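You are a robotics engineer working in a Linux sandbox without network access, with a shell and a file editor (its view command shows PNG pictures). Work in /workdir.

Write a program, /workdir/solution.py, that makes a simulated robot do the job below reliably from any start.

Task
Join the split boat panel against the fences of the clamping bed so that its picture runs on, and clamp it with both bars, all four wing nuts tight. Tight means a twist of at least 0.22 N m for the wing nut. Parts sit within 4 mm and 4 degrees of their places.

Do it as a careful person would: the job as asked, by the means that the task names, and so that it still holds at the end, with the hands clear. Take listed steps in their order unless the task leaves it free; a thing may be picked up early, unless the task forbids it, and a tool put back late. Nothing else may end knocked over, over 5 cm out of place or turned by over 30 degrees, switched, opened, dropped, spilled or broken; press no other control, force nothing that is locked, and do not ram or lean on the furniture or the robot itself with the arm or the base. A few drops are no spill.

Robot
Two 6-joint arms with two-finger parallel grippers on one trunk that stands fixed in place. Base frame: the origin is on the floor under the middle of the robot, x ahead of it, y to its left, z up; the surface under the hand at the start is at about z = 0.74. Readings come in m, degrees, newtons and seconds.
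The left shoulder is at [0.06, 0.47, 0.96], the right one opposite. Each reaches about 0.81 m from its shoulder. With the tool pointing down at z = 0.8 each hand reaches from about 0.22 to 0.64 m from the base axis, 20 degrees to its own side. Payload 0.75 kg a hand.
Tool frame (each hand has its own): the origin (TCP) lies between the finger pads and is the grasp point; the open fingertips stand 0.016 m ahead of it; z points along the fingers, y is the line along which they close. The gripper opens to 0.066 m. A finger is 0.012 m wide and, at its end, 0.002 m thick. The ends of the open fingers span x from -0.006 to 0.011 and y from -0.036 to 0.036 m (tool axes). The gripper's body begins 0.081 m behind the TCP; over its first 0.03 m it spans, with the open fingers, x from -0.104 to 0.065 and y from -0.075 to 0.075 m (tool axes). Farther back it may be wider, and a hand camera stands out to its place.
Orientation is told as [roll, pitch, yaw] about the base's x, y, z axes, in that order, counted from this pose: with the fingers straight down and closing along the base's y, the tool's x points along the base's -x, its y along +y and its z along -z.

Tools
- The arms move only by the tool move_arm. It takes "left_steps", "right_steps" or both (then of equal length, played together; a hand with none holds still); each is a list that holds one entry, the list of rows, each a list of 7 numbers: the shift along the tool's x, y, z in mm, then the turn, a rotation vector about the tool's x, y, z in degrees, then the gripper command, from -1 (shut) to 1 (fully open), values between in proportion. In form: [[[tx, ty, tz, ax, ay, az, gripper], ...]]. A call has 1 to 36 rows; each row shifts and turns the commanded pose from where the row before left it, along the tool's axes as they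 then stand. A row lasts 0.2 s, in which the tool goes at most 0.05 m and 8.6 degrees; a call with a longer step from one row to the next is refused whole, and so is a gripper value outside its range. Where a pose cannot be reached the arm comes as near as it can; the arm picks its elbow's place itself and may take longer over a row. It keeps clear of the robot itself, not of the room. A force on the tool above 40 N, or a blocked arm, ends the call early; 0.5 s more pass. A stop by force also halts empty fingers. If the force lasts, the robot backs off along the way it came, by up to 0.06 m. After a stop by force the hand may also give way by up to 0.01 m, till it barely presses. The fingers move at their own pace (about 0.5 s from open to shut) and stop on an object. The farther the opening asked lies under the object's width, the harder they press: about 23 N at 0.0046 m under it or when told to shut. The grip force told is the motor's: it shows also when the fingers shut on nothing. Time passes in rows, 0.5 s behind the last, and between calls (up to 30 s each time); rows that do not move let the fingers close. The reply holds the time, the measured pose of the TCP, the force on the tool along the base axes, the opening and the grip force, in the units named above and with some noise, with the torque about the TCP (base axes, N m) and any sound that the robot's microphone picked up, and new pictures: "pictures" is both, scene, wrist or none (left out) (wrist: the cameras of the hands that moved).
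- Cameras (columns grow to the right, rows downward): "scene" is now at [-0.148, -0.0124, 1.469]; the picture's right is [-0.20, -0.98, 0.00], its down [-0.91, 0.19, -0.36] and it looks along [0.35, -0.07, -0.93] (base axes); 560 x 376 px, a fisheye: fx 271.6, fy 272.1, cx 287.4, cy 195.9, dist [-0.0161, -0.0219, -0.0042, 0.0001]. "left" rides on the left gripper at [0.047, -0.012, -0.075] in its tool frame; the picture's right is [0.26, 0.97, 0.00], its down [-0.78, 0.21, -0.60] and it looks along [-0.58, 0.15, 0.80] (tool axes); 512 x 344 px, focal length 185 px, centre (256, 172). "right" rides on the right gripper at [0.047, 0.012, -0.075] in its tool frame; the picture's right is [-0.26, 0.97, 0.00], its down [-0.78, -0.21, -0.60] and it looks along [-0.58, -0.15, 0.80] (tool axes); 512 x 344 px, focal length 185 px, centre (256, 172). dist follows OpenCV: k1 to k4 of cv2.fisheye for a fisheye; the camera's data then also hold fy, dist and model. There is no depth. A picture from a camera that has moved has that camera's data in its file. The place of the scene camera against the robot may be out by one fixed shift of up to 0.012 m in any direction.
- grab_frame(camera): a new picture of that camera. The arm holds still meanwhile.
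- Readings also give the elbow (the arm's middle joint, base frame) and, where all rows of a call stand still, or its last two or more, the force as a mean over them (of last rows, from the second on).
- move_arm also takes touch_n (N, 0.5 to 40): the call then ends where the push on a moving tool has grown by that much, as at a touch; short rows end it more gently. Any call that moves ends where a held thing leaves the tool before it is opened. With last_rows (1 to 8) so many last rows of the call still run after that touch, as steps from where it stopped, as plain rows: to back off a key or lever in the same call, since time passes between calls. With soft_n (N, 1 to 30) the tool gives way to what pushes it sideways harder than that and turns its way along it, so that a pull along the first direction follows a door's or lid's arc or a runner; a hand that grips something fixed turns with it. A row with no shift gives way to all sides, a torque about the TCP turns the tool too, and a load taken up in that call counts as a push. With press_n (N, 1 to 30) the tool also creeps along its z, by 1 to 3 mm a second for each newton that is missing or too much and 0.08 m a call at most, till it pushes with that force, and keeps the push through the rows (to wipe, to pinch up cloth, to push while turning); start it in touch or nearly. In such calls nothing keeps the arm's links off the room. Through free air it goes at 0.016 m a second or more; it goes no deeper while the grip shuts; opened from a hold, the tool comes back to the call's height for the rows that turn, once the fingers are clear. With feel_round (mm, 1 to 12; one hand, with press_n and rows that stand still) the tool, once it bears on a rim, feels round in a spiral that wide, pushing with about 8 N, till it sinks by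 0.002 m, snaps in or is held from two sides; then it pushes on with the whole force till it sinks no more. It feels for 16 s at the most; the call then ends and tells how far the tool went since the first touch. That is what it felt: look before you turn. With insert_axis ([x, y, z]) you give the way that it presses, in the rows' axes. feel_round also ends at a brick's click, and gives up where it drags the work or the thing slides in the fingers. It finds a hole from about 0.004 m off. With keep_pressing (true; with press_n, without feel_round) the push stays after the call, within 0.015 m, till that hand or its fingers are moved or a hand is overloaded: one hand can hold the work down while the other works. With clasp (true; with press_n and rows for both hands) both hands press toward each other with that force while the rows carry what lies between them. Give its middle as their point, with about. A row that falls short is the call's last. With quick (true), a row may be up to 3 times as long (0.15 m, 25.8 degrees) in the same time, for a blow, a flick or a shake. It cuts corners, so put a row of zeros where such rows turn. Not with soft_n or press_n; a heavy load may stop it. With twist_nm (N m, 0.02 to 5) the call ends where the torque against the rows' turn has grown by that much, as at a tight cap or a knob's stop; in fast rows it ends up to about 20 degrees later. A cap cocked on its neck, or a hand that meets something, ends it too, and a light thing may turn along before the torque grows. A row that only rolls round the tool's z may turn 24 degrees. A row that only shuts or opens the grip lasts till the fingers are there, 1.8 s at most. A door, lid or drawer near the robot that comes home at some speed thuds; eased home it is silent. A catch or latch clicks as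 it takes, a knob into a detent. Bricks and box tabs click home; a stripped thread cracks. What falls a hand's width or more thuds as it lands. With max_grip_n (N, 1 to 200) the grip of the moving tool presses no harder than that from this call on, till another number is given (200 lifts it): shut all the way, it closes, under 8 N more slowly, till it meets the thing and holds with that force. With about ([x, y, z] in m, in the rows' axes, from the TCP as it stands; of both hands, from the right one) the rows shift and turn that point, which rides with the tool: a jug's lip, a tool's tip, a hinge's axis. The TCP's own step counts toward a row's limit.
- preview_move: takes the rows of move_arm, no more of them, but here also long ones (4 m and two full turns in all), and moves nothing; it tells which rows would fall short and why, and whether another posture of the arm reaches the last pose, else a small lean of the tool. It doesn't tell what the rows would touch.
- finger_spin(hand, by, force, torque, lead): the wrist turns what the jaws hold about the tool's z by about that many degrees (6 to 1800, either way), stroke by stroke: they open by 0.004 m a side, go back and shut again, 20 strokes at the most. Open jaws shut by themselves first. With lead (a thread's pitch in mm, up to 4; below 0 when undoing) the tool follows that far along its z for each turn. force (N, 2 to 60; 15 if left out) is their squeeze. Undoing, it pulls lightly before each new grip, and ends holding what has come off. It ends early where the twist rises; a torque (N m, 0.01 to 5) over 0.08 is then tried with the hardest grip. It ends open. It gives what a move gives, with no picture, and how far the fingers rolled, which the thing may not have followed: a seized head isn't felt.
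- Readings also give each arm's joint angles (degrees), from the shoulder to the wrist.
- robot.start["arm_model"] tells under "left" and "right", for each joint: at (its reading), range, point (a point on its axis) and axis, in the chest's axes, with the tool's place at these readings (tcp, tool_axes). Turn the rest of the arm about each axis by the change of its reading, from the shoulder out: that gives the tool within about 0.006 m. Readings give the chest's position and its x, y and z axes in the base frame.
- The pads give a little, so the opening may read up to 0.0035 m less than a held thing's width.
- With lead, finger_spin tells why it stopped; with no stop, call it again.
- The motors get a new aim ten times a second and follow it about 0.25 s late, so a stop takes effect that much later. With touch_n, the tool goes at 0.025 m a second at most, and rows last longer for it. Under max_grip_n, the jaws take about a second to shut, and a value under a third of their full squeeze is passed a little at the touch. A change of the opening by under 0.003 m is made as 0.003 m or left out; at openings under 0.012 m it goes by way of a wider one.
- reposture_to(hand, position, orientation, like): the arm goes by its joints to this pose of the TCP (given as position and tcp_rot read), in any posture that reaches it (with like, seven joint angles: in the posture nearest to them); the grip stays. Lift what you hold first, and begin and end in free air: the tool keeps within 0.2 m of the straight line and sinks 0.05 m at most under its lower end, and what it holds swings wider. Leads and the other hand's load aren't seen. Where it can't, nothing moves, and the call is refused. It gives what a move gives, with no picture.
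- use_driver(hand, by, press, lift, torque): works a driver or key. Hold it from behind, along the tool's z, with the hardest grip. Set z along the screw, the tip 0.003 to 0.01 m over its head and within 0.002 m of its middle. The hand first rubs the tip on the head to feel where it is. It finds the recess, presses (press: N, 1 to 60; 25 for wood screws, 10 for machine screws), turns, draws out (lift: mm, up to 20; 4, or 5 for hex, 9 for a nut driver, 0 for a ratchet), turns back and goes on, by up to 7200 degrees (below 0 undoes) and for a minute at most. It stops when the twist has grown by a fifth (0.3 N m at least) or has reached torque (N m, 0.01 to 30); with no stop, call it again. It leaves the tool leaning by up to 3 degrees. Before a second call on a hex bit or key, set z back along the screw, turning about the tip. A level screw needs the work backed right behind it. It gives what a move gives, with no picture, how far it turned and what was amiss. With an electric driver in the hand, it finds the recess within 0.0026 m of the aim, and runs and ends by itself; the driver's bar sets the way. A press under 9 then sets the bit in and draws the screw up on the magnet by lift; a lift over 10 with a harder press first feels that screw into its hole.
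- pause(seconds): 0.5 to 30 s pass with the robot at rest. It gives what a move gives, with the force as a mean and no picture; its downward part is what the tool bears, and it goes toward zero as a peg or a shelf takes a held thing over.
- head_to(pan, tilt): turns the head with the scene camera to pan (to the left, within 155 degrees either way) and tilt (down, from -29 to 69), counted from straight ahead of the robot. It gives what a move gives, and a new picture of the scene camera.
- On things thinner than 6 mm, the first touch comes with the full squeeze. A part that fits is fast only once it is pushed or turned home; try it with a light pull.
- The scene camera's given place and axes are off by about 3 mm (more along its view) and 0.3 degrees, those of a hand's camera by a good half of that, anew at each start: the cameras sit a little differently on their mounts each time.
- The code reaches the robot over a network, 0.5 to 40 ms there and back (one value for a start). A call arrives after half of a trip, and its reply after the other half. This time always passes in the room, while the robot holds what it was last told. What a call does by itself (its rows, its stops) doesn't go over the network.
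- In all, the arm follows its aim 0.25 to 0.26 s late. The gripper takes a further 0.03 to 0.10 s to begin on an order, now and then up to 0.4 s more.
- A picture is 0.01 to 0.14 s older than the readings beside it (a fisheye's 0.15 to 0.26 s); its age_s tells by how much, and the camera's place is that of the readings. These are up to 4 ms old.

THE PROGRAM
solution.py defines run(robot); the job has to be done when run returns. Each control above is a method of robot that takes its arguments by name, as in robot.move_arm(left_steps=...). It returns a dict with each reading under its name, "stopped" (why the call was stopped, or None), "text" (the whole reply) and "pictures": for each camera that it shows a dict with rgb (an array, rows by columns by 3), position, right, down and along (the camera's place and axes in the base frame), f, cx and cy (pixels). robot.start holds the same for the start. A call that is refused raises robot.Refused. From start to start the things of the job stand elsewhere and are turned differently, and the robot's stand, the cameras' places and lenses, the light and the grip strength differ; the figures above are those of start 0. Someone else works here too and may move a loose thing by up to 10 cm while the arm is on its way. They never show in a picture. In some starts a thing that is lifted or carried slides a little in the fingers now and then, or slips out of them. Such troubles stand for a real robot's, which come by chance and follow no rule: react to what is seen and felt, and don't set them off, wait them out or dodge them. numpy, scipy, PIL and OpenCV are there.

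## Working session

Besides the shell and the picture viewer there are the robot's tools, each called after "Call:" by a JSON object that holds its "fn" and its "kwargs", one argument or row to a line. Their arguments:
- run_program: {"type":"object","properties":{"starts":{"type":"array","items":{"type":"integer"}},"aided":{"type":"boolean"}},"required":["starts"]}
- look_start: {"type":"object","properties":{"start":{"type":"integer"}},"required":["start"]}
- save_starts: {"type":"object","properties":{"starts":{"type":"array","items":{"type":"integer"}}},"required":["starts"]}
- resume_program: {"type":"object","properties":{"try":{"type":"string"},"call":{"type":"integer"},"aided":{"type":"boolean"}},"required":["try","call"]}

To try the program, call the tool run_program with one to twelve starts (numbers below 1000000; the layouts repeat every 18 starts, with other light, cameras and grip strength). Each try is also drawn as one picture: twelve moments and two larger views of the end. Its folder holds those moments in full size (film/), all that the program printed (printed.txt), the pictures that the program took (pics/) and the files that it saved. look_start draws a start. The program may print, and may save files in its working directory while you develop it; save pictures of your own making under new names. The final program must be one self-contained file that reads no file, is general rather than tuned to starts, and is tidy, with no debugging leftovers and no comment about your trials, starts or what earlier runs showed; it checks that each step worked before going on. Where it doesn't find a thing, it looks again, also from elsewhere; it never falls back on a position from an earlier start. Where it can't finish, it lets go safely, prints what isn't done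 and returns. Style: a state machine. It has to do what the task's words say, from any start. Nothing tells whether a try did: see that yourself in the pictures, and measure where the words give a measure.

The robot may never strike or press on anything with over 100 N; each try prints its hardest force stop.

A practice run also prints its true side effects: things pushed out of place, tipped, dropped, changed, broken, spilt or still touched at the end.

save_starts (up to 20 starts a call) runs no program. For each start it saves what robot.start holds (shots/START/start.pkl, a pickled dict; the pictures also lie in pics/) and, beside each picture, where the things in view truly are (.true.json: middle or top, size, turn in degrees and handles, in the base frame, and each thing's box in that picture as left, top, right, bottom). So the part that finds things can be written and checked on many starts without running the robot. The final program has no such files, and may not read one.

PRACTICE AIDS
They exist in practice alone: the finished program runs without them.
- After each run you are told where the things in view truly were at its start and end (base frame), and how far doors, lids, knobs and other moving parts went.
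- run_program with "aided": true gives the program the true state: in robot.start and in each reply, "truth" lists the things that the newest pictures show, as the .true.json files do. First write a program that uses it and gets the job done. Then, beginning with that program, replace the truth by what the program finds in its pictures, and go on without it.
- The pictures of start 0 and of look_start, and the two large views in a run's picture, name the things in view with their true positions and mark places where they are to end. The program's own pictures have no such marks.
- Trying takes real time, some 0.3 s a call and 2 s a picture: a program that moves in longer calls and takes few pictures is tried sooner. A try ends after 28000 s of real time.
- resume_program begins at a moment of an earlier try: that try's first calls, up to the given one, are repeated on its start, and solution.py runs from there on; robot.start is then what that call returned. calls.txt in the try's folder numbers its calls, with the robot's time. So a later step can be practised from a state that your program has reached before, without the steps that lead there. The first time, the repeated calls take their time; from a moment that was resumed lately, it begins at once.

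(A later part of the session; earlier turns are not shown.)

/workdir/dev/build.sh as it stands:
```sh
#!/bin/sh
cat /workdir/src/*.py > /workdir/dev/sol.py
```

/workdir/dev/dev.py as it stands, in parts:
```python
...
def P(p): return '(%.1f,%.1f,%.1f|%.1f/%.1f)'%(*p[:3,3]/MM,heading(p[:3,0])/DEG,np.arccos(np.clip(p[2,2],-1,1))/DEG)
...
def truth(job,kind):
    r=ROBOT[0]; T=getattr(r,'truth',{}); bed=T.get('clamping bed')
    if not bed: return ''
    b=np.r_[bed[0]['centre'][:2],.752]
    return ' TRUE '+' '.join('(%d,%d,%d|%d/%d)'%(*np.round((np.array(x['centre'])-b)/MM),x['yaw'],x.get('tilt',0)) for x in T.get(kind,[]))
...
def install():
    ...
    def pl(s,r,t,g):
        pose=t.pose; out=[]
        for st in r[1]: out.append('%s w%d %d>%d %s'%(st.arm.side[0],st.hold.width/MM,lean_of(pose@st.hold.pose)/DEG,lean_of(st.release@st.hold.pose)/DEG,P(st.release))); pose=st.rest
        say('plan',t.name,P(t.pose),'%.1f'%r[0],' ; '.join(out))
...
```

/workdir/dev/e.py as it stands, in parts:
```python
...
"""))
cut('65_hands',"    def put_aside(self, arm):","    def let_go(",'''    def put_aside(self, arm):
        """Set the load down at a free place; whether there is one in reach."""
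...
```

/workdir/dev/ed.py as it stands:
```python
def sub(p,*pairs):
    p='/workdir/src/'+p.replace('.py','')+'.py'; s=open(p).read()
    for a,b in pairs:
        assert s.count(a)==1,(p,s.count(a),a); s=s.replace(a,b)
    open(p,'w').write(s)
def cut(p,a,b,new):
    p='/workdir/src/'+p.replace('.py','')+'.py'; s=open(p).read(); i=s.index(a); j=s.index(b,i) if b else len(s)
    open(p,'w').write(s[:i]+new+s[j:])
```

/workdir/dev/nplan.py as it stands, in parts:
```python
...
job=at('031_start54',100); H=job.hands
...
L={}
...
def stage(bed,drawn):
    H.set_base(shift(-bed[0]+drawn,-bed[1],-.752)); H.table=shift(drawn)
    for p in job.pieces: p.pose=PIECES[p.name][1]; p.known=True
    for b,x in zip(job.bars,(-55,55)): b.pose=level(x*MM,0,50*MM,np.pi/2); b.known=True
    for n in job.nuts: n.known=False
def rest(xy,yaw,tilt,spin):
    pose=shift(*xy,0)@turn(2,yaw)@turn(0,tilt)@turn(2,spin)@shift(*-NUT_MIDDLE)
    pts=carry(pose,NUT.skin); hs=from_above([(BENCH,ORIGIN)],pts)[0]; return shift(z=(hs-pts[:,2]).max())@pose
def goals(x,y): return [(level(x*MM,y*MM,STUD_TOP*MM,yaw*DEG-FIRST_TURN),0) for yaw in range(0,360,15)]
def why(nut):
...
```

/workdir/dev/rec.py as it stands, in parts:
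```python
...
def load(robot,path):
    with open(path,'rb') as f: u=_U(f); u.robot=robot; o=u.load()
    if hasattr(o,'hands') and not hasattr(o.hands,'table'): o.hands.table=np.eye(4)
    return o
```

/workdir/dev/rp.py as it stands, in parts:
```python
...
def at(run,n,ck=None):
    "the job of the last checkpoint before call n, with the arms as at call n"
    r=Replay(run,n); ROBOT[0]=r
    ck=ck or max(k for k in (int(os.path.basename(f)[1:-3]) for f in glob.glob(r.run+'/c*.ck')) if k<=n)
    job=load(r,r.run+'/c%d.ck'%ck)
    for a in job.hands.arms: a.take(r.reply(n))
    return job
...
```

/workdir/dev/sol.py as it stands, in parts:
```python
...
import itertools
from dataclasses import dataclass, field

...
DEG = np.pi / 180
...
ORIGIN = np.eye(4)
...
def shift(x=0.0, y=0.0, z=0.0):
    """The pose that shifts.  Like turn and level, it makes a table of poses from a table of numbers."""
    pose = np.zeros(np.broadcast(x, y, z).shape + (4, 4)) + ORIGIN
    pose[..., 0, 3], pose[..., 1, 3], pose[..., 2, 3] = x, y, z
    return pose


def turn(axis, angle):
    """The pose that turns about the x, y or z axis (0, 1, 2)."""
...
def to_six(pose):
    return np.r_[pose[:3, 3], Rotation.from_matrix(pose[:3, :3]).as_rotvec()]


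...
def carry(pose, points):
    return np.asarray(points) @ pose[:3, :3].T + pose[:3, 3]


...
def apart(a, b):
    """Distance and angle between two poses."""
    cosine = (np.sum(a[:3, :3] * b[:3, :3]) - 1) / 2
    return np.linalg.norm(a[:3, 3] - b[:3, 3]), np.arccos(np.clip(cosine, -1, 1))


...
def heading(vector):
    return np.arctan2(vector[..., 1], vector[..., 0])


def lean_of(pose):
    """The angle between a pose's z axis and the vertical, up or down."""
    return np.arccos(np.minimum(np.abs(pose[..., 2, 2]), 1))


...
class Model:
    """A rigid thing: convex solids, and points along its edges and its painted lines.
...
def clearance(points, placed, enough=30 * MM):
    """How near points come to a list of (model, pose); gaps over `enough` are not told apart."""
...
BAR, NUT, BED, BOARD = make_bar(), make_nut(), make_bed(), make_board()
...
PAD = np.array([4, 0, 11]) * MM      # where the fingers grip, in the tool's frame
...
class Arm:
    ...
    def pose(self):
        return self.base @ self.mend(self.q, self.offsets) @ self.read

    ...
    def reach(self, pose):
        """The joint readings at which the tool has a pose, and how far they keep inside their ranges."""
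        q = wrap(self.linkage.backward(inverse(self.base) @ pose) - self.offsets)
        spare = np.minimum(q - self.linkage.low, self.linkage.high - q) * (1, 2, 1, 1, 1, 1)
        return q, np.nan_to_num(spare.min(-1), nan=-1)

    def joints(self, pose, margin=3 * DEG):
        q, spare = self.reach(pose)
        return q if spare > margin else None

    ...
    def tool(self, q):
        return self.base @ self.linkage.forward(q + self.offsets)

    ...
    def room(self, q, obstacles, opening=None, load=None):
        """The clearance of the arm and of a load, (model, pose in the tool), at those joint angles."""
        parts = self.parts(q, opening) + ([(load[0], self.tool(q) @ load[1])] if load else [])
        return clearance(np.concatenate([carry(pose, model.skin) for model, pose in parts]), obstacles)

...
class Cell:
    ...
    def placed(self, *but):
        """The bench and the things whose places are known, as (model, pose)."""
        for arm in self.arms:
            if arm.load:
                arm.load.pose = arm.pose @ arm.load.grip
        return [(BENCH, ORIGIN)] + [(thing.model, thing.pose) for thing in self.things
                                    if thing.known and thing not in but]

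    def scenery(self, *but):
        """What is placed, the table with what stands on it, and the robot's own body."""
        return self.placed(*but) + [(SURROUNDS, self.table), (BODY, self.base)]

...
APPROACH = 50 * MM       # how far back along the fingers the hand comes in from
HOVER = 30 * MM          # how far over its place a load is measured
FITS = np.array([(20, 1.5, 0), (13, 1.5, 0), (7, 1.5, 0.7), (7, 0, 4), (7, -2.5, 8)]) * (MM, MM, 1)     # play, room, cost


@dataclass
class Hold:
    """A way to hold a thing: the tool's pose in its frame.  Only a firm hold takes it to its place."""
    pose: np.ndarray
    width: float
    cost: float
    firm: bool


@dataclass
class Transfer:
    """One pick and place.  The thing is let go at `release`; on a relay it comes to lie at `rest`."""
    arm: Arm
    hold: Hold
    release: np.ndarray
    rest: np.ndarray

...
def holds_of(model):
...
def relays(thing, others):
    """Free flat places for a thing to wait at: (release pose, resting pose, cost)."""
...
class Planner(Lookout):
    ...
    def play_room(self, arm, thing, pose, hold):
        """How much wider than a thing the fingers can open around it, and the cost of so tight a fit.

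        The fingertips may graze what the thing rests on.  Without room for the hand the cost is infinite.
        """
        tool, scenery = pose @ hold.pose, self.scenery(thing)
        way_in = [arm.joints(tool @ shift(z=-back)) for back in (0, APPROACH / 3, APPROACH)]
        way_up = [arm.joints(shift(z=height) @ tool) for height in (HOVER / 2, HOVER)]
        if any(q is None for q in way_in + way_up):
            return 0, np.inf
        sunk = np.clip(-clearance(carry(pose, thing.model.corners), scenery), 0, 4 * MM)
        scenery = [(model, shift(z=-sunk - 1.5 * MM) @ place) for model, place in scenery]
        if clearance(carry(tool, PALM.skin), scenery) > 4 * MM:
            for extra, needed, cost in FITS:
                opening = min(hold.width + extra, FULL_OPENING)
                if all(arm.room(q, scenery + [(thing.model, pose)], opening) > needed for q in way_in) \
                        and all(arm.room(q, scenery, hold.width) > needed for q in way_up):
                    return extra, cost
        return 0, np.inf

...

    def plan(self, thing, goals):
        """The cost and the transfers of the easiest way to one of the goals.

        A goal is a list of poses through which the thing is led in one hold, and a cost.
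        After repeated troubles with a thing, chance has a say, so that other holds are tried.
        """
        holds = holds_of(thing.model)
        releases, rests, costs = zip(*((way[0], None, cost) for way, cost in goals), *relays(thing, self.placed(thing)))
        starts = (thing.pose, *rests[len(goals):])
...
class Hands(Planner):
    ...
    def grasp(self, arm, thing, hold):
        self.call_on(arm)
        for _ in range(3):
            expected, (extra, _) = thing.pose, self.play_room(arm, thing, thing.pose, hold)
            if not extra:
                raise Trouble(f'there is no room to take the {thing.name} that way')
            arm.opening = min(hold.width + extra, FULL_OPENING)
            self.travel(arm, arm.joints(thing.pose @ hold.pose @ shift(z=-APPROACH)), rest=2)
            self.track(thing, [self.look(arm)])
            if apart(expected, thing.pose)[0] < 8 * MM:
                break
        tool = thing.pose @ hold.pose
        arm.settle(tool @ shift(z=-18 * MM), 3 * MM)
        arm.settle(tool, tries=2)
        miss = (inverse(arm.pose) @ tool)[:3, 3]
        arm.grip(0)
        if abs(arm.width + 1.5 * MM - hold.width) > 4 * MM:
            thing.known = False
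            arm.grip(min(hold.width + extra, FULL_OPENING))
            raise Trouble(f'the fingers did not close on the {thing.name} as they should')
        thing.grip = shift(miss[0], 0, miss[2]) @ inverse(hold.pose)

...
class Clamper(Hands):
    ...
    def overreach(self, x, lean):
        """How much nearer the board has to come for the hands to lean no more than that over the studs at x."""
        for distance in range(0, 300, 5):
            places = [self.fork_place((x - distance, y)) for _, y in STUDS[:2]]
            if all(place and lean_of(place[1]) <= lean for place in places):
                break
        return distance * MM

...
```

Call:
{"fn": "run_program", "kwargs": {
  "starts": [0,1,2,3,4,5,6,7,8],
  "aided": true
}}

```text
start 0: the program ran to its end; ended at 10 s after 5 calls; force stops 0; side effects: none; picture: runs/038_start0/film.png
truly, at the start (base frame, m): sun piece middle [0.474, -0.245, 0.762], turned 92.0 degrees; red sail piece middle [0.478, 0.266, 0.762], turned -90.0 degrees; white sail piece middle [0.478, -0.15, 0.762], turned -90.0 degrees; sprig piece middle [0.478, 0.352, 0.762], turned -90.0 degrees; clamping bar middle [0.318, 0.215, 0.762], turned -90.0 degrees; clamping bar middle [0.318, -0.105, 0.762], turned -90.0 degrees; wing nut middle [0.594, 0.426, 0.761], turned 48.0 degrees; wing nut middle [0.493, -0.329, 0.761], turned -166.0 degrees; wing nut middle [0.425, 0.469, 0.749], turned -86.0 degrees; wing nut middle [0.421, -0.339, 0.761], turned 8.0 degrees; clamp work board middle [0.443, 0.055, 0.749], turned -90.0 degrees; clamping bed middle [0.473, 0.055, 0.786], turned -90.0 degrees; blue work t-shirt middle [0.482, 0.602, 0.784], its own corners (two of the hem, then the upper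 outer ends) [[0.576, 0.61, 0.744], [0.472, 0.583, 0.742], [0.563, 0.731, 0.752], [0.551, 0.543, 0.741]], the middle of its top edge [0.372, 0.634, 0.744], 12% lying open; clamp leaflet middle [0.736, 0.15, 0.873], turned -91.0 degrees
truly, at the end (base frame, m): sun piece middle [0.474, -0.245, 0.762], turned 92.0 degrees; red sail piece middle [0.478, 0.266, 0.762], turned -90.0 degrees; white sail piece middle [0.478, -0.15, 0.762], turned -90.0 degrees; sprig piece middle [0.478, 0.352, 0.762], turned -90.0 degrees; clamping bar middle [0.318, 0.215, 0.762], turned -90.0 degrees; clamping bar middle [0.318, -0.105, 0.762], turned -90.0 degrees; wing nut middle [0.594, 0.426, 0.761], turned 48.0 degrees; wing nut middle [0.493, -0.329, 0.761], turned -166.0 degrees; wing nut middle [0.425, 0.469, 0.749], turned -86.0 degrees; blue work t-shirt middle [0.482, 0.602, 0.784], its own corners (two of the hem, then the upper outer ends) [[0.576, 0.61, 0.744], [0.472, 0.583, 0.742], [0.563, 0.731, 0.752], [0.551, 0.543, 0.741]], the middle of its top edge [0.372, 0.634, 0.744], 12% lying open

start 1: the program ran to its end; ended at 10 s after 5 calls; force stops 0; side effects: none; picture: runs/038_start1/film.png
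truly, at the start (base frame, m): sun piece middle [0.478, -0.283, 0.762], turned -90.0 degrees; red sail piece middle [0.491, 0.189, 0.762], turned -88.0 degrees; white sail piece middle [0.478, -0.2, 0.762], turned -90.0 degrees; sprig piece middle [0.478, 0.302, 0.762], turned -90.0 degrees; clamping bar middle [0.318, 0.165, 0.762], turned -90.0 degrees; clamping bar middle [0.31, -0.134, 0.762], turned 83.0 degrees; wing nut middle [0.543, 0.39, 0.761], turned -70.0 degrees; wing nut middle [0.457, 0.386, 0.761], turned 77.0 degrees; wing nut middle [0.336, -0.33, 0.761], turned -153.0 degrees; clamping bed middle [0.473, 0.005, 0.786], turned -90.0 degrees; clamp work board middle [0.443, 0.005, 0.749], turned -90.0 degrees; blue work t-shirt middle [0.482, 0.552, 0.784], its own corners (two of the hem, then the upper outer ends) [[0.576, 0.56, 0.744], [0.472, 0.533, 0.742], [0.563, 0.681, 0.752], [0.551, 0.493, 0.741]], the middle of its top edge [0.372, 0.584, 0.744], 12% lying open
truly, at the end (base frame, m): sun piece middle [0.478, -0.283, 0.762], turned -90.0 degrees; red sail piece middle [0.491, 0.189, 0.762], turned -88.0 degrees; white sail piece middle [0.478, -0.2, 0.762], turned -90.0 degrees; sprig piece middle [0.478, 0.302, 0.762], turned -90.0 degrees; clamping bar middle [0.318, 0.165, 0.762], turned -90.0 degrees; clamping bar middle [0.31, -0.134, 0.762], turned 83.0 degrees; wing nut middle [0.543, 0.39, 0.761], turned -70.0 degrees; wing nut middle [0.498, -0.376, 0.761], turned 169.0 degrees; wing nut middle [0.457, 0.386, 0.761], turned 77.0 degrees; wing nut middle [0.336, -0.33, 0.761], turned -153.0 degrees; blue work t-shirt middle [0.482, 0.552, 0.784], its own corners (two of the hem, then the upper outer ends) [[0.576, 0.56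, 0.744], [0.472, 0.533, 0.742], [0.563, 0.681, 0.752], [0.551, 0.493, 0.741]], the middle of its top edge [0.372, 0.584, 0.744], 12% lying open

start 2: the program ran to its end; ended at 10 s after 5 calls; force stops 0; side effects: none; picture: runs/038_start2/film.png
truly, at the start (base frame, m): sun piece middle [0.573, -0.347, 0.762], turned -172.0 degrees; red sail piece middle [0.478, 0.266, 0.762], turned -90.0 degrees; white sail piece middle [0.478, -0.15, 0.762], turned -90.0 degrees; sprig piece middle [0.478, 0.352, 0.762], turned -90.0 degrees; clamping bar middle [0.301, 0.331, 0.762], turned 98.0 degrees; clamping bar middle [0.318, -0.105, 0.762], turned -90.0 degrees; wing nut middle [0.473, -0.318, 0.761], turned 123.0 degrees; wing nut middle [0.397, 0.462, 0.752], turned 1.0 degrees; wing nut middle [0.413, -0.31, 0.764], turned -90.0 degrees; clamping bed middle [0.473, 0.055, 0.786], turned -90.0 degrees; clamp work board middle [0.443, 0.055, 0.749], turned -90.0 degrees; blue work t-shirt middle [0.482, 0.603, 0.784], its own corners (two of the hem, then the upper outer ends) [[0.576, 0.611, 0.744], [0.471, 0.584, 0.742], [0.562, 0.731, 0.752], [0.551, 0.543, 0.741]], the middle of its top edge [0.372, 0.634, 0.744], 12% lying open; clamp leaflet middle [0.737, 0.006, 0.873], turned -90.0 degrees
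truly, at the end (base frame, m): sun piece middle [0.573, -0.347, 0.762], turned -172.0 degrees; red sail piece middle [0.478, 0.266, 0.762], turned -90.0 degrees; white sail piece middle [0.478, -0.15, 0.762], turned -90.0 degrees; sprig piece middle [0.478, 0.352, 0.762], turned -90.0 degrees; clamping bar middle [0.301, 0.331, 0.762], turned 98.0 degrees; clamping bar middle [0.318, -0.105, 0.762], turned -90.0 degrees; wing nut middle [0.482, 0.44, 0.761], turned -90.0 degrees; wing nut middle [0.397, 0.462, 0.752], turned 1.0 degrees; wing nut middle [0.413, -0.31, 0.764], turned -90.0 degrees; blue work t-shirt middle [0.482, 0.603, 0.784], its own corners (two of the hem, then the upper outer ends) [[0.576, 0.611, 0.744], [0.471, 0.584, 0.742], [0.562, 0.731, 0.752], [0.551, 0.543, 0.741]], the middle of its top edge [0.372, 0.634, 0.744], 12% lying open

start 3: the program ran to its end; ended at 10 s after 5 calls; force stops 0; side effects: none; picture: runs/038_start3/film.png
truly, at the start (base frame, m): sun piece middle [0.528, -0.334, 0.762], turned -90.0 degrees; red sail piece middle [0.518, 0.179, 0.762], turned -84.0 degrees; white sail piece middle [0.528, -0.25, 0.762], turned -90.0 degrees; sprig piece middle [0.528, 0.252, 0.762], turned -90.0 degrees; clamping bar middle [0.314, 0.164, 0.753], turned -89.0 degrees; clamping bar middle [0.368, -0.205, 0.762], turned -90.0 degrees; wing nut middle [0.527, 0.318, 0.761], turned 57.0 degrees; wing nut middle [0.583, -0.398, 0.761], turned -63.0 degrees; wing nut middle [0.455, 0.339, 0.761], turned -100.0 degrees; wing nut middle [0.391, -0.437, 0.761], turned 23.0 degrees; clamp work board middle [0.493, -0.045, 0.749], turned -90.0 degrees; clamping bed middle [0.523, -0.045, 0.786],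 turned -90.0 degrees
truly, at the end (base frame, m): sun piece middle [0.528, -0.334, 0.762], turned -90.0 degrees; red sail piece middle [0.518, 0.179, 0.762], turned -84.0 degrees; white sail piece middle [0.528, -0.25, 0.762], turned -90.0 degrees; sprig piece middle [0.528, 0.252, 0.762], turned -90.0 degrees; clamping bar middle [0.314, 0.164, 0.753], turned -89.0 degrees; clamping bar middle [0.368, -0.205, 0.762], turned -90.0 degrees; wing nut middle [0.527, 0.318, 0.761], turned 57.0 degrees; wing nut middle [0.583, -0.398, 0.761], turned -63.0 degrees; wing nut middle [0.455, 0.339, 0.761], turned -100.0 degrees; wing nut middle [0.391, -0.437, 0.761], turned 23.0 degrees; blue work t-shirt middle [0.532, 0.502, 0.784], its own corners (two of the hem, then the upper outer ends) [[0.626, 0.51, 0.744], [0.522, 0.483, 0.742], [0.613, 0.631, 0.752], [0.601, 0.443, 0.741]], the middle of its top edge [0.422, 0.534, 0.744], 12% lying open

start 4: the program ran to its end; ended at 10 s after 5 calls; force stops 0; side effects: none; picture: runs/038_start4/film.png
truly, at the start (base frame, m): sun piece middle [0.407, -0.391, 0.762], turned -3.0 degrees; red sail piece middle [0.428, 0.166, 0.762], turned -90.0 degrees; white sail piece middle [0.428, -0.25, 0.762], turned -90.0 degrees; sprig piece middle [0.428, 0.252, 0.762], turned -90.0 degrees; clamping bar middle [0.238, 0.171, 0.761], turned 108.0 degrees; clamping bar middle [0.268, -0.205, 0.762], turned -90.0 degrees; wing nut middle [0.483, 0.321, 0.761], turned 44.0 degrees; wing nut middle [0.504, -0.391, 0.761], turned 51.0 degrees; wing nut middle [0.297, 0.364, 0.75], turned -39.0 degrees; wing nut middle [0.329, -0.463, 0.747], turned -20.0 degrees; clamping bed middle [0.423, -0.045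, 0.786], turned -90.0 degrees; clamp work board middle [0.393, -0.045, 0.749], turned -90.0 degrees; clamp leaflet middle [0.686, 0.038, 0.873], turned -83.0 degrees
truly, at the end (base frame, m): sun piece middle [0.407, -0.391, 0.762], turned -3.0 degrees; red sail piece middle [0.428, 0.166, 0.762], turned -90.0 degrees; white sail piece middle [0.428, -0.25, 0.762], turned -90.0 degrees; sprig piece middle [0.428, 0.252, 0.762], turned -90.0 degrees; clamping bar middle [0.238, 0.171, 0.761], turned 108.0 degrees; clamping bar middle [0.268, -0.205, 0.762], turned -90.0 degrees; wing nut middle [0.483, 0.321, 0.761], turned 44.0 degrees; wing nut middle [0.504, -0.391, 0.761], turned 51.0 degrees; wing nut middle [0.297, 0.364, 0.75], turned -39.0 degrees; wing nut middle [0.329, -0.463, 0.747], turned -20.0 degrees; blue work t-shirt middle [0.432, 0.502, 0.784], its own corners (two of the hem, then the upper outer ends) [[0.526, 0.51, 0.744], [0.422, 0.483, 0.742], [0.513, 0.631, 0.752], [0.501, 0.443, 0.741]], the middle of its top edge [0.322, 0.534, 0.744], 12% lying open

start 5: the program ran to its end; ended at 10 s after 5 calls; force stops 0; side effects: none; picture: runs/038_start5/film.png
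truly, at the start (base frame, m): sun piece middle [0.528, -0.433, 0.762], turned -90.0 degrees; red sail piece middle [0.528, 0.066, 0.762], turned -90.0 degrees; white sail piece middle [0.528, -0.35, 0.762], turned -90.0 degrees; sprig piece middle [0.528, 0.152, 0.762], turned -90.0 degrees; clamping bar middle [0.368, 0.015, 0.762], turned -90.0 degrees; clamping bar middle [0.368, -0.305, 0.762], turned -90.0 degrees; wing nut middle [0.591, 0.239, 0.761], turned -5.0 degrees; wing nut middle [0.63, -0.538, 0.761], turned 28.0 degrees; wing nut middle [0.393, 0.198, 0.761], turned 129.0 degrees; wing nut middle [0.441, -0.506, 0.761], turned -177.0 degrees; clamp work board middle [0.494, -0.145, 0.749], turned -90.0 degrees; clamping bed middle [0.523, -0.145, 0.786], turned -90.0 degrees; blue work t-shirt middle [0.532, 0.403, 0.784], its own corners (two of the hem, then the upper outer ends) [[0.626, 0.411, 0.744], [0.521, 0.384, 0.742], [0.613, 0.531, 0.752], [0.601, 0.343, 0.741]], the middle of its top edge [0.422, 0.434, 0.744], 12% lying open
truly, at the end (base frame, m): sun piece middle [0.528, -0.433, 0.762], turned -90.0 degrees; red sail piece middle [0.528, 0.066, 0.762], turned -90.0 degrees; white sail piece middle [0.528, -0.35, 0.762], turned -90.0 degrees; sprig piece middle [0.528, 0.152, 0.762], turned -90.0 degrees; clamping bar middle [0.368, 0.015, 0.762], turned -90.0 degrees; clamping bar middle [0.368, -0.305, 0.762], turned -90.0 degrees; wing nut middle [0.591, 0.239, 0.761], turned -5.0 degrees; wing nut middle [0.63, -0.538, 0.761], turned 28.0 degrees; wing nut middle [0.393, 0.198, 0.761], turned 129.0 degrees; wing nut middle [0.441, -0.506, 0.761], turned -177.0 degrees; blue work t-shirt middle [0.532, 0.403, 0.784], its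 own corners (two of the hem, then the upper outer ends) [[0.626, 0.411, 0.744], [0.521, 0.384, 0.742], [0.613, 0.531, 0.752], [0.601, 0.343, 0.741]], the middle of its top edge [0.422, 0.434, 0.744], 12% lying open; folded work t-shirt middle [0.512, 0.746, 0.769], turned -89.0 degrees; folded work t-shirt middle [0.529, 0.751, 0.749], turned -91.0 degrees; clamp work board middle [0.494, -0.145, 0.749], turned -90.0 degrees; clamping bed middle [0.523, -0.145, 0.786], turned -90.0 degrees

start 6: the program ran to its end; ended at 10 s after 5 calls; force stops 0; side effects: none; picture: runs/038_start6/film.png
truly, at the start (base frame, m): sun piece middle [0.528, -0.334, 0.762], turned -90.0 degrees; red sail piece middle [0.497, 0.172, 0.762], turned -99.0 degrees; white sail piece middle [0.528, -0.25, 0.762], turned -90.0 degrees; sprig piece middle [0.528, 0.252, 0.762], turned -90.0 degrees; clamping bar middle [0.333, 0.159, 0.76], turned 104.0 degrees; clamping bar middle [0.368, -0.205, 0.762], turned -90.0 degrees; wing nut middle [0.571, 0.379, 0.748], turned 111.0 degrees; wing nut middle [0.531, -0.44, 0.761], turned -123.0 degrees; wing nut middle [0.468, 0.364, 0.75], turned -12.0 degrees; wing nut middle [0.43, -0.452, 0.75], turned -157.0 degrees; clamp work board middle [0.493, -0.045, 0.749], turned -90.0 degrees; clamping bed middle [0.523, -0.045, 0.786], turned -90.0 degrees
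truly, at the end (base frame, m): sun piece middle [0.528, -0.334, 0.762], turned -90.0 degrees; red sail piece middle [0.497, 0.172, 0.762], turned -99.0 degrees; white sail piece middle [0.528, -0.25, 0.762], turned -90.0 degrees; sprig piece middle [0.528, 0.252, 0.762], turned -90.0 degrees; clamping bar middle [0.333, 0.159, 0.76], turned 104.0 degrees; clamping bar middle [0.368, -0.205, 0.762], turned -90.0 degrees; wing nut middle [0.571, 0.379, 0.748], turned 111.0 degrees; wing nut middle [0.531, -0.44, 0.761], turned -123.0 degrees; wing nut middle [0.468, 0.364, 0.75], turned -12.0 degrees; wing nut middle [0.43, -0.452, 0.75], turned -157.0 degrees; blue work t-shirt middle [0.532, 0.502, 0.784], its own corners (two of the hem, then the upper outer ends) [[0.626, 0.51, 0.744], [0.522, 0.483, 0.742], [0.613, 0.631, 0.752], [0.601, 0.443, 0.741]], the middle of its top edge [0.422, 0.534, 0.744], 12% lying open

start 7: the program ran to its end; ended at 10 s after 5 calls; force stops 0; side effects: none; picture: runs/038_start7/film.png
truly, at the start (base frame, m): sun piece middle [0.528, -0.283, 0.762], turned -90.0 degrees; red sail piece middle [0.528, 0.216, 0.762], turned -90.0 degrees; white sail piece middle [0.528, -0.2, 0.762], turned -90.0 degrees; sprig piece middle [0.528, 0.302, 0.762], turned -90.0 degrees; clamping bar middle [0.314, 0.161, 0.753], turned 91.0 degrees; clamping bar middle [0.368, -0.155, 0.762], turned -90.0 degrees; wing nut middle [0.627, 0.359, 0.761], turned 106.0 degrees; wing nut middle [0.657, -0.371, 0.75], turned -149.0 degrees; wing nut middle [0.416, 0.399, 0.761], turned -48.0 degrees; wing nut middle [0.431, -0.379, 0.761], turned 111.0 degrees; clamp work board middle [0.493, 0.005, 0.749], turned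 -90.0 degrees; clamping bed middle [0.523, 0.005, 0.786], turned -90.0 degrees; blue work t-shirt middle [0.532, 0.552, 0.784], its own corners (two of the hem, then the upper outer ends) [[0.626, 0.56, 0.744], [0.522, 0.533, 0.742], [0.613, 0.681, 0.752], [0.601, 0.493, 0.741]], the middle of its top edge [0.422, 0.584, 0.744], 12% lying open
truly, at the end (base frame, m): sun piece middle [0.528, -0.283, 0.762], turned -90.0 degrees; red sail piece middle [0.528, 0.216, 0.762], turned -90.0 degrees; white sail piece middle [0.528, -0.2, 0.762], turned -90.0 degrees; sprig piece middle [0.528, 0.302, 0.762], turned -90.0 degrees; clamping bar middle [0.314, 0.161, 0.753], turned 91.0 degrees; clamping bar middle [0.368, -0.155, 0.762], turned -90.0 degrees; wing nut middle [0.627, 0.359, 0.761], turned 106.0 degrees; wing nut middle [0.657, -0.371, 0.75], turned -149.0 degrees; wing nut middle [0.416, 0.399, 0.761], turned -48.0 degrees; wing nut middle [0.431, -0.379, 0.761], turned 111.0 degrees; blue work t-shirt middle [0.532, 0.552, 0.784], its own corners (two of the hem, then the upper outer ends) [[0.626, 0.56, 0.744], [0.522, 0.533, 0.742], [0.613, 0.681, 0.752], [0.601, 0.493, 0.741]], the middle of its top edge [0.422, 0.584, 0.744], 12% lying open

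start 8: the program ran to its end; ended at 10 s after 5 calls; force stops 0; side effects: none; picture: runs/038_start8/film.png
truly, at the start (base frame, m): sun piece middle [0.632, -0.458, 0.758], turned 97.0 degrees; red sail piece middle [0.528, 0.166, 0.762], turned -90.0 degrees; white sail piece middle [0.528, -0.25, 0.762], turned -90.0 degrees; sprig piece middle [0.528, 0.252, 0.762], turned -90.0 degrees; clamping bar middle [0.354, 0.09, 0.762], turned -80.0 degrees; clamping bar middle [0.346, -0.248, 0.762], turned 95.0 degrees; wing nut middle [0.604, 0.317, 0.761], turned 150.0 degrees; wing nut middle [0.406, -0.361, 0.761], turned 30.0 degrees; clamp work board middle [0.493, -0.045, 0.749], turned -90.0 degrees; clamping bed middle [0.523, -0.045, 0.786], turned -90.0 degrees
truly, at the end (base frame, m): sun piece middle [0.632, -0.458, 0.758], turned 97.0 degrees; red sail piece middle [0.528, 0.166, 0.762], turned -90.0 degrees; white sail piece middle [0.528, -0.25, 0.762], turned -90.0 degrees; sprig piece middle [0.528, 0.252, 0.762], turned -90.0 degrees; clamping bar middle [0.354, 0.09, 0.762], turned -80.0 degrees; clamping bar middle [0.346, -0.248, 0.762], turned 95.0 degrees; wing nut middle [0.604, 0.317, 0.761], turned 150.0 degrees; wing nut middle [0.593, -0.386, 0.761], turned -178.0 degrees; wing nut middle [0.505, 0.323, 0.761], turned 167.0 degrees; wing nut middle [0.406, -0.361, 0.761], turned 30.0 degrees; blue work t-shirt middle [0.532, 0.502, 0.784], its own corners (two of the hem, then the upper outer ends) [[0.626, 0.51, 0.744], [0.522, 0.483, 0.742], [0.613, 0.631, 0.752], [0.601, 0.443, 0.741]], the middle of its top edge [0.422, 0.534, 0.744], 12% lying open
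```

```bash
cd /workdir/dev; cat > nlay.py <<'EOF'
# offline: plans for the nuts as they lie in each layout
from nplan import *
def add(k,xs):
    for x in xs:
        if x['name']=='wing nut' and abs(x['centre'][1]-L[k]['bed'][1])>.25 and all(np.linalg.norm(np.array(x['centre'])-n[0])>.02 for n in L[k]['nuts']) and len(L[k]['nuts'])<4:
            L[k]['nuts'].append((np.array(x['centre']),x['yaw'],x.get('tilt',0),None)); 
for k in range(9):
    for t in pickle.load(open('/workdir/runs/038_start%d/truth.pkl'%k,'rb')): add(k,t['things'] if isinstance(t,dict) else t)
for s in (63,65,69):
    for n,name,kw,r in pickle.load(open('/workdir/runs/031_start%d/log.pkl'%s,'rb'))[1][:64]:
        t=r.get('truth') or []; add(s%18,t['things'] if isinstance(t,dict) else t)
nut=job.nuts[0]
for k in map(int,sys.argv[1:]):
    bed=L[k]['bed']; stage(bed,0); d=min(H.overreach(FAR,5*DEG),bed[0]-max(bed[0]-.15,.425)) if H.overreach(FAR,11*DEG) else 0
    stage(bed,d); out=[]
    for c,yaw,tilt,_ in L[k]['nuts']:
        off=c[2]<.757; xy=(c-bed)[:2]+(d*off,0); res=[]
        for flip in (0,180):
            ps=[rest(xy,(yaw+flip)*DEG,tilt*DEG,s*DEG) for s in ((-22,0,22) if off and tilt<100 else (0,))]
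            nut.pose=min(ps,key=lambda p:abs(carry(p,NUT_MIDDLE)[2]-(c[2]-.752))); nut.known=True
            cost,steps=H.plan(nut,goals(-55,np.sign(xy[1])*115)); res.append('%.0f/%d'%(cost,len(steps)))
        out.append('(%d,%d%s) %s'%(*xy/MM,'*'*int(off),' '.join(res)))
    print(k,'drawn %d'%(d/MM),' | '.join(out),flush=True)
EOF
(python3 nlay.py 0 1 2 3 4 5 6 7 8 > /tmp/n1.txt 2>&1 &); timeout 560 python3 nlay.py 9 10 11 12 13 14 15 16 17; sleep 15; cat /tmp/n1.txt
```

```text
9 drawn 150 (-4,-357) 11/2 11/2 | (245,429*) inf/0 inf/0 | (-135,-364) 12/2 11/2 | (75,415*) 16/3 16/3
10 drawn 65 (-96,360) 11/2 11/2 | (-43,-366) 11/2 11/2 | (70,385) 11/2 11/2 | (118,-349) 11/2 11/2
11 drawn 85 (-30,376) 11/2 11/2 | (-24,-369) 11/2 11/2 | (40,384) 15/3 11/2 | (49,-355) 11/2 11/2
12 drawn 47 (-41,336) 11/2 11/2 | (26,-407*) 16/3 11/2 | (59,-382) 11/2 11/2 | (115,365) 11/2 11/2
13 drawn 98 (20,-413*) 16/3 16/3 | (-24,364) 11/2 11/2 | (93,369) 11/2 12/2
14 drawn 65 (-108,391) 11/2 11/2 | (-60,-365) 4/1 4/1 | (-9,-392) 11/2 11/2 | (8,383) 11/2 11/2
15 drawn 47 (-71,363) 11/2 11/2 | (-61,-390) 11/2 11/2 | (59,-222) 11/2 11/2 | (49,415*) inf/0 17/3
16 drawn 98 (-113,-349) 11/2 11/2 | (-36,373) 11/2 11/2 | (121,424*) 11/2 15/3
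17 drawn 98 (-116,376) 11/2 12/2 | (-34,-347) 12/2 11/2 | (190,417*) 20/3 17/3
0 drawn 0 (-51,-394) 11/2 11/2 | (-47,413*) 16/3 16/3 | (20,-384) 11/2 11/2 | (121,371) 15/3 11/2
1 drawn 0 (-136,-335) 11/2 11/2 | (-15,381) 11/2 15/3 | (70,385) 11/2 11/2 | (25,-381) 11/2 11/2
2 drawn 0 (-75,407*) 17/3 11/2 | (-60,-365) 4/1 4/1 | (0,-373) 11/2 11/2 | (9,385) 11/2 11/2
3 drawn 65 (-132,-392) 11/2 11/2 | (-68,384) 12/2 11/2 | (4,363) 11/2 11/2 | (59,-353) 11/2 11/2
4 drawn 0 (-126,408*) 17/3 15/3 | (-93,-418*) 16/3 16/3 | (60,366) 11/2 11/2 | (81,-346) 11/2 11/2
5 drawn 98 (-130,342) 11/2 11/2 | (-82,-361) 11/2 11/2 | (67,384) 11/2 15/3 | (106,-393) 11/2 11/2
6 drawn 65 (-28,-407*) 16/3 11/2 | (10,408*) 19/2 15/3 | (8,-395) 11/2 11/2 | (112,424*) inf/0 16/3
7 drawn 35 (-107,394) 11/2 11/2 | (-92,-384) 11/2 13/2 | (103,354) 12/2 11/2 | (169,-376*) 16/3 16/3
8 drawn 65 (-116,-316) 11/2 11/2 | (80,362) 11/2 11/2 | (69,-341) 11/2 11/2 | (-18,368) 11/2 11/2
```

```bash
cd /workdir/dev; cat > /tmp/e4.py <<'EOF'
from ed import *
sub('00_head',("from dataclasses import dataclass, field","from dataclasses import dataclass, field, replace"))
sub('60_plan',
("# play, room, cost\n","# play, room, cost\nSKEWS = [turn(0, a * DEG) @ turn(1, b * DEG) for a in (0, 25, -25) for b in (0, 18, -18)]\n"),
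('''    firm: bool

''','''    firm: bool
    skew: np.ndarray = field(default_factory=ORIGIN.copy)

    @property
    def onset(self):
        """The tool's pose before the fingers close.  A small thing that is taken askew turns in them."""
        pad = carry(self.pose, PAD)
        return shift(*pad) @ self.skew @ shift(*-pad) @ self.pose

'''),
("tool, scenery = pose @ hold.pose, self.scenery(thing)","tool, scenery = pose @ hold.onset, self.scenery(thing)"))
cut('60_plan','    def plan(',None,'''    def onsets(self, thing):
        """For each arm and hold, the cost of taking a thing as it lies, and the hold with the skew that it needs."""
        holds = holds_of(thing.model)
        costs, skewed = np.full((2, len(holds)), np.inf), {}
        for skew in SKEWS if thing.model is NUT else SKEWS[:1]:
            strains = self.strains(thing, [thing.pose @ skew])[:, 0] + apart(skew, ORIGIN)[1] / (7 * DEG)
            for a, h in np.argwhere(strains < costs):
                hold = replace(holds[h], skew=skew)
                cost = strains[a, h] + self.play_room(self.arms[a], thing, thing.pose, hold)[1]
                if cost < costs[a, h]:
                    costs[a, h], skewed[a, h] = cost, hold
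            if costs.min() < 5:
                break
        return costs, skewed

    def plan(self, thing, goals):
        """The cost and the transfers of the easiest way to one of the goals.

        A goal is a list of poses through which the thing is led in one hold, and a cost.
        After repeated troubles with a thing, chance has a say, so that other holds are tried.
        """
        holds = holds_of(thing.model)
        releases, rests, costs = zip(*((way[0], None, cost) for way, cost in goals), *relays(thing, self.placed(thing)))
        starts = (thing.pose, *rests[len(goals):])
        put = self.strains(thing, releases)
        worst = np.max([self.strains(thing, poses) for poses in zip(*(way for way, _ in goals))], 0)
        put[:, :len(goals)] += np.where([hold.firm for hold in holds], 0.5 * worst, np.inf)
        put += np.float32(costs)[:, None]
        get = self.strains(thing, starts)
        get[:, 0], skewed = self.onsets(thing)
        get += np.float32([4 + hold.cost for hold in holds])
        get += np.clip(thing.troubles - 1, 0, 3) * np.random.default_rng(thing.troubles).random(get[:, :1].shape)

        @functools.cache
        def roomy(taking, a, k, h):
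            table, poses = (get, starts) if taking else (put, releases)
            if self.play_room(self.arms[a], thing, poses[k], holds[h])[1] > 1:
                table[a, k, h] = np.inf
            return np.isfinite(table[a, k, h])

        for _ in range(600):
            ahead = np.where(np.arange(len(releases)) < len(goals), 0, np.inf).astype(np.float32)
            for _ in range(4):
                onward = put + ahead[:, None]
                totals = get + onward.min(1)[:, None]
                ahead[len(goals):] = totals.min((0, 2))[1:]
            if not np.isfinite(totals[:, 0].min()):
                break
            steps, start = [], 0
            while len(steps) < 4:
                a, h = np.unravel_index(totals[:, start].argmin(), totals[:, start].shape)
                k = onward[a, :, h].argmin()
                if not (start == 0 or roomy(True, a, start, h)) & roomy(False, a, k, h):
                    break
                steps.append(Transfer(self.arms[a], holds[h] if start else skewed[a, h], releases[k], rests[k]))
                if k < len(goals):
                    return totals[:, 0].min(), steps
                start = k - len(goals) + 1
        return np.inf, []


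''')
sub('65_hands',("arm.joints(thing.pose @ hold.pose @ shift(z=-APPROACH))","arm.joints(thing.pose @ hold.onset @ shift(z=-APPROACH))"),
("        tool = thing.pose @ hold.pose\n","        tool = thing.pose @ hold.onset\n"))
EOF
PYTHONPATH=. python3 /tmp/e4.py && sh build.sh; sed -i "s|lean_of(pose@st.hold.pose)/DEG|lean_of(pose@st.hold.onset)/DEG|; s|out.append('%s w%d %d>%d %s'%(st.arm.side\[0\],|out.append('%s w%d %d>%d %s'%(st.arm.side[0]+' skew'*(apart(st.hold.skew,ORIGIN)[1]>.01),|" dev.py; (python3 nplan.py 2 60 > /tmp/n1.txt 2>&1 &); python3 nlay.py 9 15 6 17;  timeout 500 python3 nplan.py 1 60;  cat /tmp/n1.txt
```

```text
Traceback (most recent call last):
  File "/workdir/dev/nplan.py", line 43, in <module>
    c,steps=H.plan(nut,goals(rng.choice((-55,55)),side*115))
            ~~~~~~^^^^^^^^^^^^^^^^^^^^^^^^^^^^^^^^^^^^^^^^^^
  File "/workdir/dev/dev.py", line 13, in g
    if after: after(s,r,*a,**k)
              ~~~~~^^^^^^^^^^^^
  File "/workdir/dev/dev.py", line 35, in pl
    for st in r[1]: out.append('%s w%d %d>%d %s'%(st.arm.side[0]+' skew'*(apart(st.hold.skew,ORIGIN)[1]>.01),st.hold.width/MM,lean_of(pose@st.hold.onset)/DEG,lean_of(st.release@st.hold.pose)/DEG,P(st.release))); pose=st.rest
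                                                                 ~~~~~~~^^~~~~~~~~~~~~~~~~~~~~~~~~~~~~~~~~~~
TypeError: can't multiply sequence by non-int of type 'numpy.bool'Traceback (most recent call last):
  File "/workdir/dev/nlay.py", line 21, in <module>
    cost,steps=H.plan(nut,goals(-55,np.sign(xy[1])*115)); res.append('%.0f/%d'%(cost,len(steps)))
               ~~~~~~^^^^^^^^^^^^^^^^^^^^^^^^^^^^^^^^^^^
  File "/workdir/dev/dev.py", line 13, in g
    if after: after(s,r,*a,**k)
              ~~~~~^^^^^^^^^^^^
  File "/workdir/dev/dev.py", line 35, in pl
    for st in r[1]: out.append('%s w%d %d>%d %s'%(st.arm.side[0]+' skew'*(apart(st.hold.skew,ORIGIN)[1]>.01),st.hold.width/MM,lean_of(pose@st.hold.onset)/DEG,lean_of(st.release@st.hold.pose)/DEG,P(st.release))); pose=st.rest
                                                                 ~~~~~~~^^~~~~~~~~~~~~~~~~~~~~~~~~~~~~~~~~~~
TypeError: can't multiply sequence by non-int of type 'numpy.bool'
Traceback (most recent call last):
  File "/workdir/dev/nplan.py", line 43, in <module>
    c,steps=H.plan(nut,goals(rng.choice((-55,55)),side*115))
            ~~~~~~^^^^^^^^^^^^^^^^^^^^^^^^^^^^^^^^^^^^^^^^^^
  File "/workdir/dev/dev.py", line 13, in g
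    if after: after(s,r,*a,**k)
              ~~~~~^^^^^^^^^^^^
  File "/workdir/dev/dev.py", line 35, in pl
    for st in r[1]: out.append('%s w%d %d>%d %s'%(st.arm.side[0]+' skew'*(apart(st.hold.skew,ORIGIN)[1]>.01),st.hold.width/MM,lean_of(pose@st.hold.onset)/DEG,lean_of(st.release@st.hold.pose)/DEG,P(st.release))); pose=st.rest
                                                                 ~~~~~~~^^~~~~~~~~~~~~~~~~~~~~~~~~~~~~~~~~~~
TypeError: can't multiply sequence by non-int of type 'numpy.bool'
```

```bash
cd /workdir/dev; sed -i "s/' skew'\*(apart/' skew'*int(apart/" dev.py; (python3 nplan.py 2 60 > /tmp/n1.txt 2>&1 &); python3 nlay.py 9 15 6 17 2>&1 | tail -4;  timeout 500 python3 nplan.py 1 60 2>&1 | tail;  tail /tmp/n1.txt
```

```text
9 drawn 150 (-4,-357) 11/2 11/2 | (245,429*) 27/3 inf/0 | (-135,-364) 12/2 11/2 | (75,415*) 16/3 16/3
15 drawn 47 (-71,363) 11/2 11/2 | (-61,-390) 11/2 11/2 | (59,-222) 11/2 11/2 | (49,415*) 19/3 17/3
6 drawn 65 (-28,-407*) 16/3 11/2 | (10,408*) 19/2 15/3 | (8,-395) 11/2 11/2 | (112,424*) 19/3 16/3
17 drawn 98 (-116,376) 11/2 12/2 | (-34,-347) 12/2 11/2 | (190,417*) 20/3 17/3
bad 0 of 60 1.3 s each
bad 0 of 60 1.5 s each
```

```bash
cd /workdir/dev; python3 - <<'EOF'
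from nplan import *
import pickle
j=at('031_start63',150); ps=[n.pose for n in j.nuts]
for p in ps: print(P(p), p[:3,2].round(2))
print([ (n[0],n[1],n[2]) for n in L[9]['nuts']])
for n,name,kw,r in pickle.load(open('/workdir/runs/031_start63/log.pkl','rb'))[1][:64]:
    t=r.get('truth') or []; t=t['things'] if isinstance(t,dict) else t
    x=[x for x in t if x['name']=='wing nut' and x['centre'][0]>.7]
    if x: print(x[0]); break
p=max(ps,key=lambda p:p[0,3]+p[1,3]); bed=L[9]['bed']; nut=job.nuts[0]
for d in (0,.15):
    stage(bed,d); nut.pose=shift(d)@p; nut.known=True
    c,st=H.plan(nut,goals(-55,115)); print(d,c,[(s.hold.width,int(apart(s.hold.skew,ORIGIN)[1]/DEG),H.play_room(s.arm,nut,nut.pose,s.hold)) for s in st[:1]]); why(nut)
EOF
```

```text
(-9.5,-347.9,9.9|37.4/88.2) [ 0.61 -0.79  0.03]
(-64.6,410.4,-3.5|-121.5/92.0) [-0.86  0.51 -0.04]
(-122.3,-366.6,9.5|-104.3/89.3) [-0.97  0.25  0.01]
(93.4,418.1,-3.0|-0.9/95.1) [ 0.02  1.   -0.09]
[(array([ 0.62, -0.45,  0.76]), 36.0, 90.0)]
{'name': 'wing nut', 'centre': [0.718, 0.334, 0.749], 'size': [0.042, 0.018, 0.024], 'yaw': 180.0, 'tilt': 90, 'foot_top_z': [0.74, 0.758]}
0 inf []
    9 in reach
    l w11 lean 21 bench 9.2 table 8.7 sur -25.6 own 0.7
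    l w11 lean 30 bench 9.1 table 7.9 sur -27.2 own 1.4
0.15 inf []
    9 in reach
    l w11 lean 21 bench 30.0 table 8.7 sur -25.6 own 0.7
    l w11 lean 30 bench 30.0 table 7.9 sur -27.2 own 1.4
```

```bash
cd /workdir/dev; cat > /tmp/t1.py <<'EOF'
from nplan import *
from dataclasses import replace
j=at('031_start63',150); p=max([n.pose for n in j.nuts],key=lambda p:p[0,3]+p[1,3]); bed=L[9]['bed']; nut=job.nuts[0]
stage(bed,.15); nut.pose=shift(.15)@p; nut.known=True; holds=holds_of(NUT); dn=shift(z=-2*MM); SUR=Model(SURROUNDS.solids[1:],spacing=500)
for sk in SKEWS:
    st=H.strains(nut,[nut.pose@sk])[:,0]; rows=[]
    for a,h in np.argwhere(np.isfinite(st)):
        arm,hold=H.arms[a],replace(holds[h],skew=sk); tool=nut.pose@hold.onset
        way=[arm.joints(tool@shift(z=-b)) for b in (0,APPROACH/3,APPROACH)]
        if any(q is None for q in way): continue
        r={n:round(min(arm.room(q,o,hold.width+13*MM) for q in way)/MM,1) for n,o in dict(table=[(TABLE,dn)],sur=[(SUR,dn@H.table)],own=[(NUT,nut.pose)]).items()}
        rows.append((-min(r.values()),'w%d lean %d az %d'%(hold.width/MM,lean_of(tool)/DEG,heading(tool[:3,2])/DEG),' '.join('%s %.1f'%x for x in r.items()), 'palm %.1f'%(clearance(carry(tool,PALM.skin),[(SUR,dn@H.table)])/MM)))
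    print((to_six(sk)[3:]/DEG).round(),len(rows),*sorted(rows)[0][1:] if rows else '')
EOF
PYTHONPATH=. python3 /tmp/t1.py
```

```text
Traceback (most recent call last):
  File "/tmp/t1.py", line 1, in <module>
    from nplan import *
  File "/workdir/dev/nplan.py", line 3, in <module>
    from rp import *
  File "/workdir/dev/rp.py", line 2, in <module>
    import dev, json
  File "/workdir/dev/dev.py", line 2, in <module>
    from dbg import *
  File "/workdir/dev/dbg.py", line 1, in <module>
    from sol import *
  File "/workdir/dev/sol.py", line 11, in <module>
    import cv2
ModuleNotFoundError: No module named 'cv2'
```

```bash
cd /workdir/dev; python3 - < /tmp/t1.py
```

```text
[0. 0. 0.] 9 w11 lean 21 az -14 table 7.7 sur -25.8 own 2.1 palm -25.8
[ 0. 18.  0.] 8 w11 lean 32 az -26 table 7.0 sur -43.2 own 1.1 palm -43.2
[  0. -18.   0.] 10 w11 lean 49 az 12 table 5.7 sur -6.4 own -0.9 palm -6.4
[25.  0.  0.] 8 w11 lean 35 az 29 table 4.3 sur 9.0 own 2.7 palm 9.0
[25. 18.  4.] 6 w11 lean 30 az 16 table 4.7 sur -1.3 own 1.6 palm -1.3
[ 25. -18.  -4.] 0
[-25.   0.   0.] 9 w11 lean 35 az -54 table 3.6 sur -65.8 own -1.0 palm -64.5
[-25.  18.  -4.] 6 w11 lean 48 az -50 table -0.1 sur -70.4 own 0.7 palm -57.6
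[-25. -18.   4.] 10 w11 lean 40 az -19 table 2.6 sur -44.2 own -1.6 palm -44.2
```

```bash
cd /workdir/dev; sed -i '/^for sk in SKEWS/,$d' /tmp/t1.py; cat >> /tmp/t1.py <<'EOF'
c,sk=H.onsets(nut); print(c.min(),[(a,h,round(c[a,h],1),sk[a,h].width) for a,h in np.argwhere(np.isfinite(c))])
print(H.plan(nut,goals(-55,115)))
st=H.strains(nut,[nut.pose@SKEWS[3]])[:,0]
for a,h in np.argwhere(np.isfinite(st)):
    arm,hold=H.arms[a],replace(holds[h],skew=SKEWS[3]); tool=nut.pose@hold.onset
    print(a,h,st[a,h],lean_of(tool)/DEG,[round(arm.reach(tool@shift(z=-b))[1]/DEG,1) for b in (0,.017,.05)],[round(arm.reach(shift(z=b)@tool)[1]/DEG,1) for b in (.015,.03)],H.play_room(arm,nut,nut.pose,hold), clearance(carry(tool,PALM.skin),H.scenery(nut)))
EOF
python3 - < /tmp/t1.py
```

```text
4.7846702677862964 [(np.int64(0), np.int64(145), np.float64(4.9), 0.011), (np.int64(0), np.int64(167), np.float64(4.8), 0.011), (np.int64(0), np.int64(168), np.float64(5.3), 0.011)]
(inf, [])
0 145 1.3522627 35.94796331000103 [np.float64(6.2), np.float64(13.4), np.float64(25.7)] [np.float64(9.8), np.float64(13.0)] (np.float64(0.013000000000000001), np.float64(0.0)) 0.007859147527679744
0 146 1.7477406 44.423587844348845 [np.float64(15.4), np.float64(22.3), np.float64(27.7)] [np.float64(19.1), np.float64(22.6)] (0, inf) 0.002844999315901764
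0 147 1.3006071 44.423587844348845 [np.float64(17.0), np.float64(23.7), np.float64(26.7)] [np.float64(20.7), np.float64(24.3)] (0, inf) -0.0003228443489020627
0 148 2.624945 53.33619527887621 [np.float64(19.2), np.float64(19.7), np.float64(20.8)] [np.float64(19.5), np.float64(19.8)] (0, inf) -0.005614303106537932
0 167 1.2132417 35.94796331000103 [np.float64(8.1), np.float64(15.1), np.float64(27.2)] [np.float64(11.6), np.float64(14.8)] (np.float64(0.02), np.float64(0.0)) 0.008433151403678563
0 168 1.7506659 44.423587844348845 [np.float64(17.1), np.float64(23.9), np.float64(27.6)] [np.float64(20.8), np.float64(24.3)] (np.float64(0.02), np.float64(0.0)) 0.0033403122559857445
0 169 1.303002 44.423587844348845 [np.float64(18.6), np.float64(25.3), np.float64(26.7)] [np.float64(22.4), np.float64(25.9)] (0, inf) 0.00017246859118186242
0 170 2.6325378 53.33619527887621 [np.float64(19.2), np.float64(19.7), np.float64(20.9)] [np.float64(19.5), np.float64(19.7)] (0, inf) -0.0052127309354129125
```

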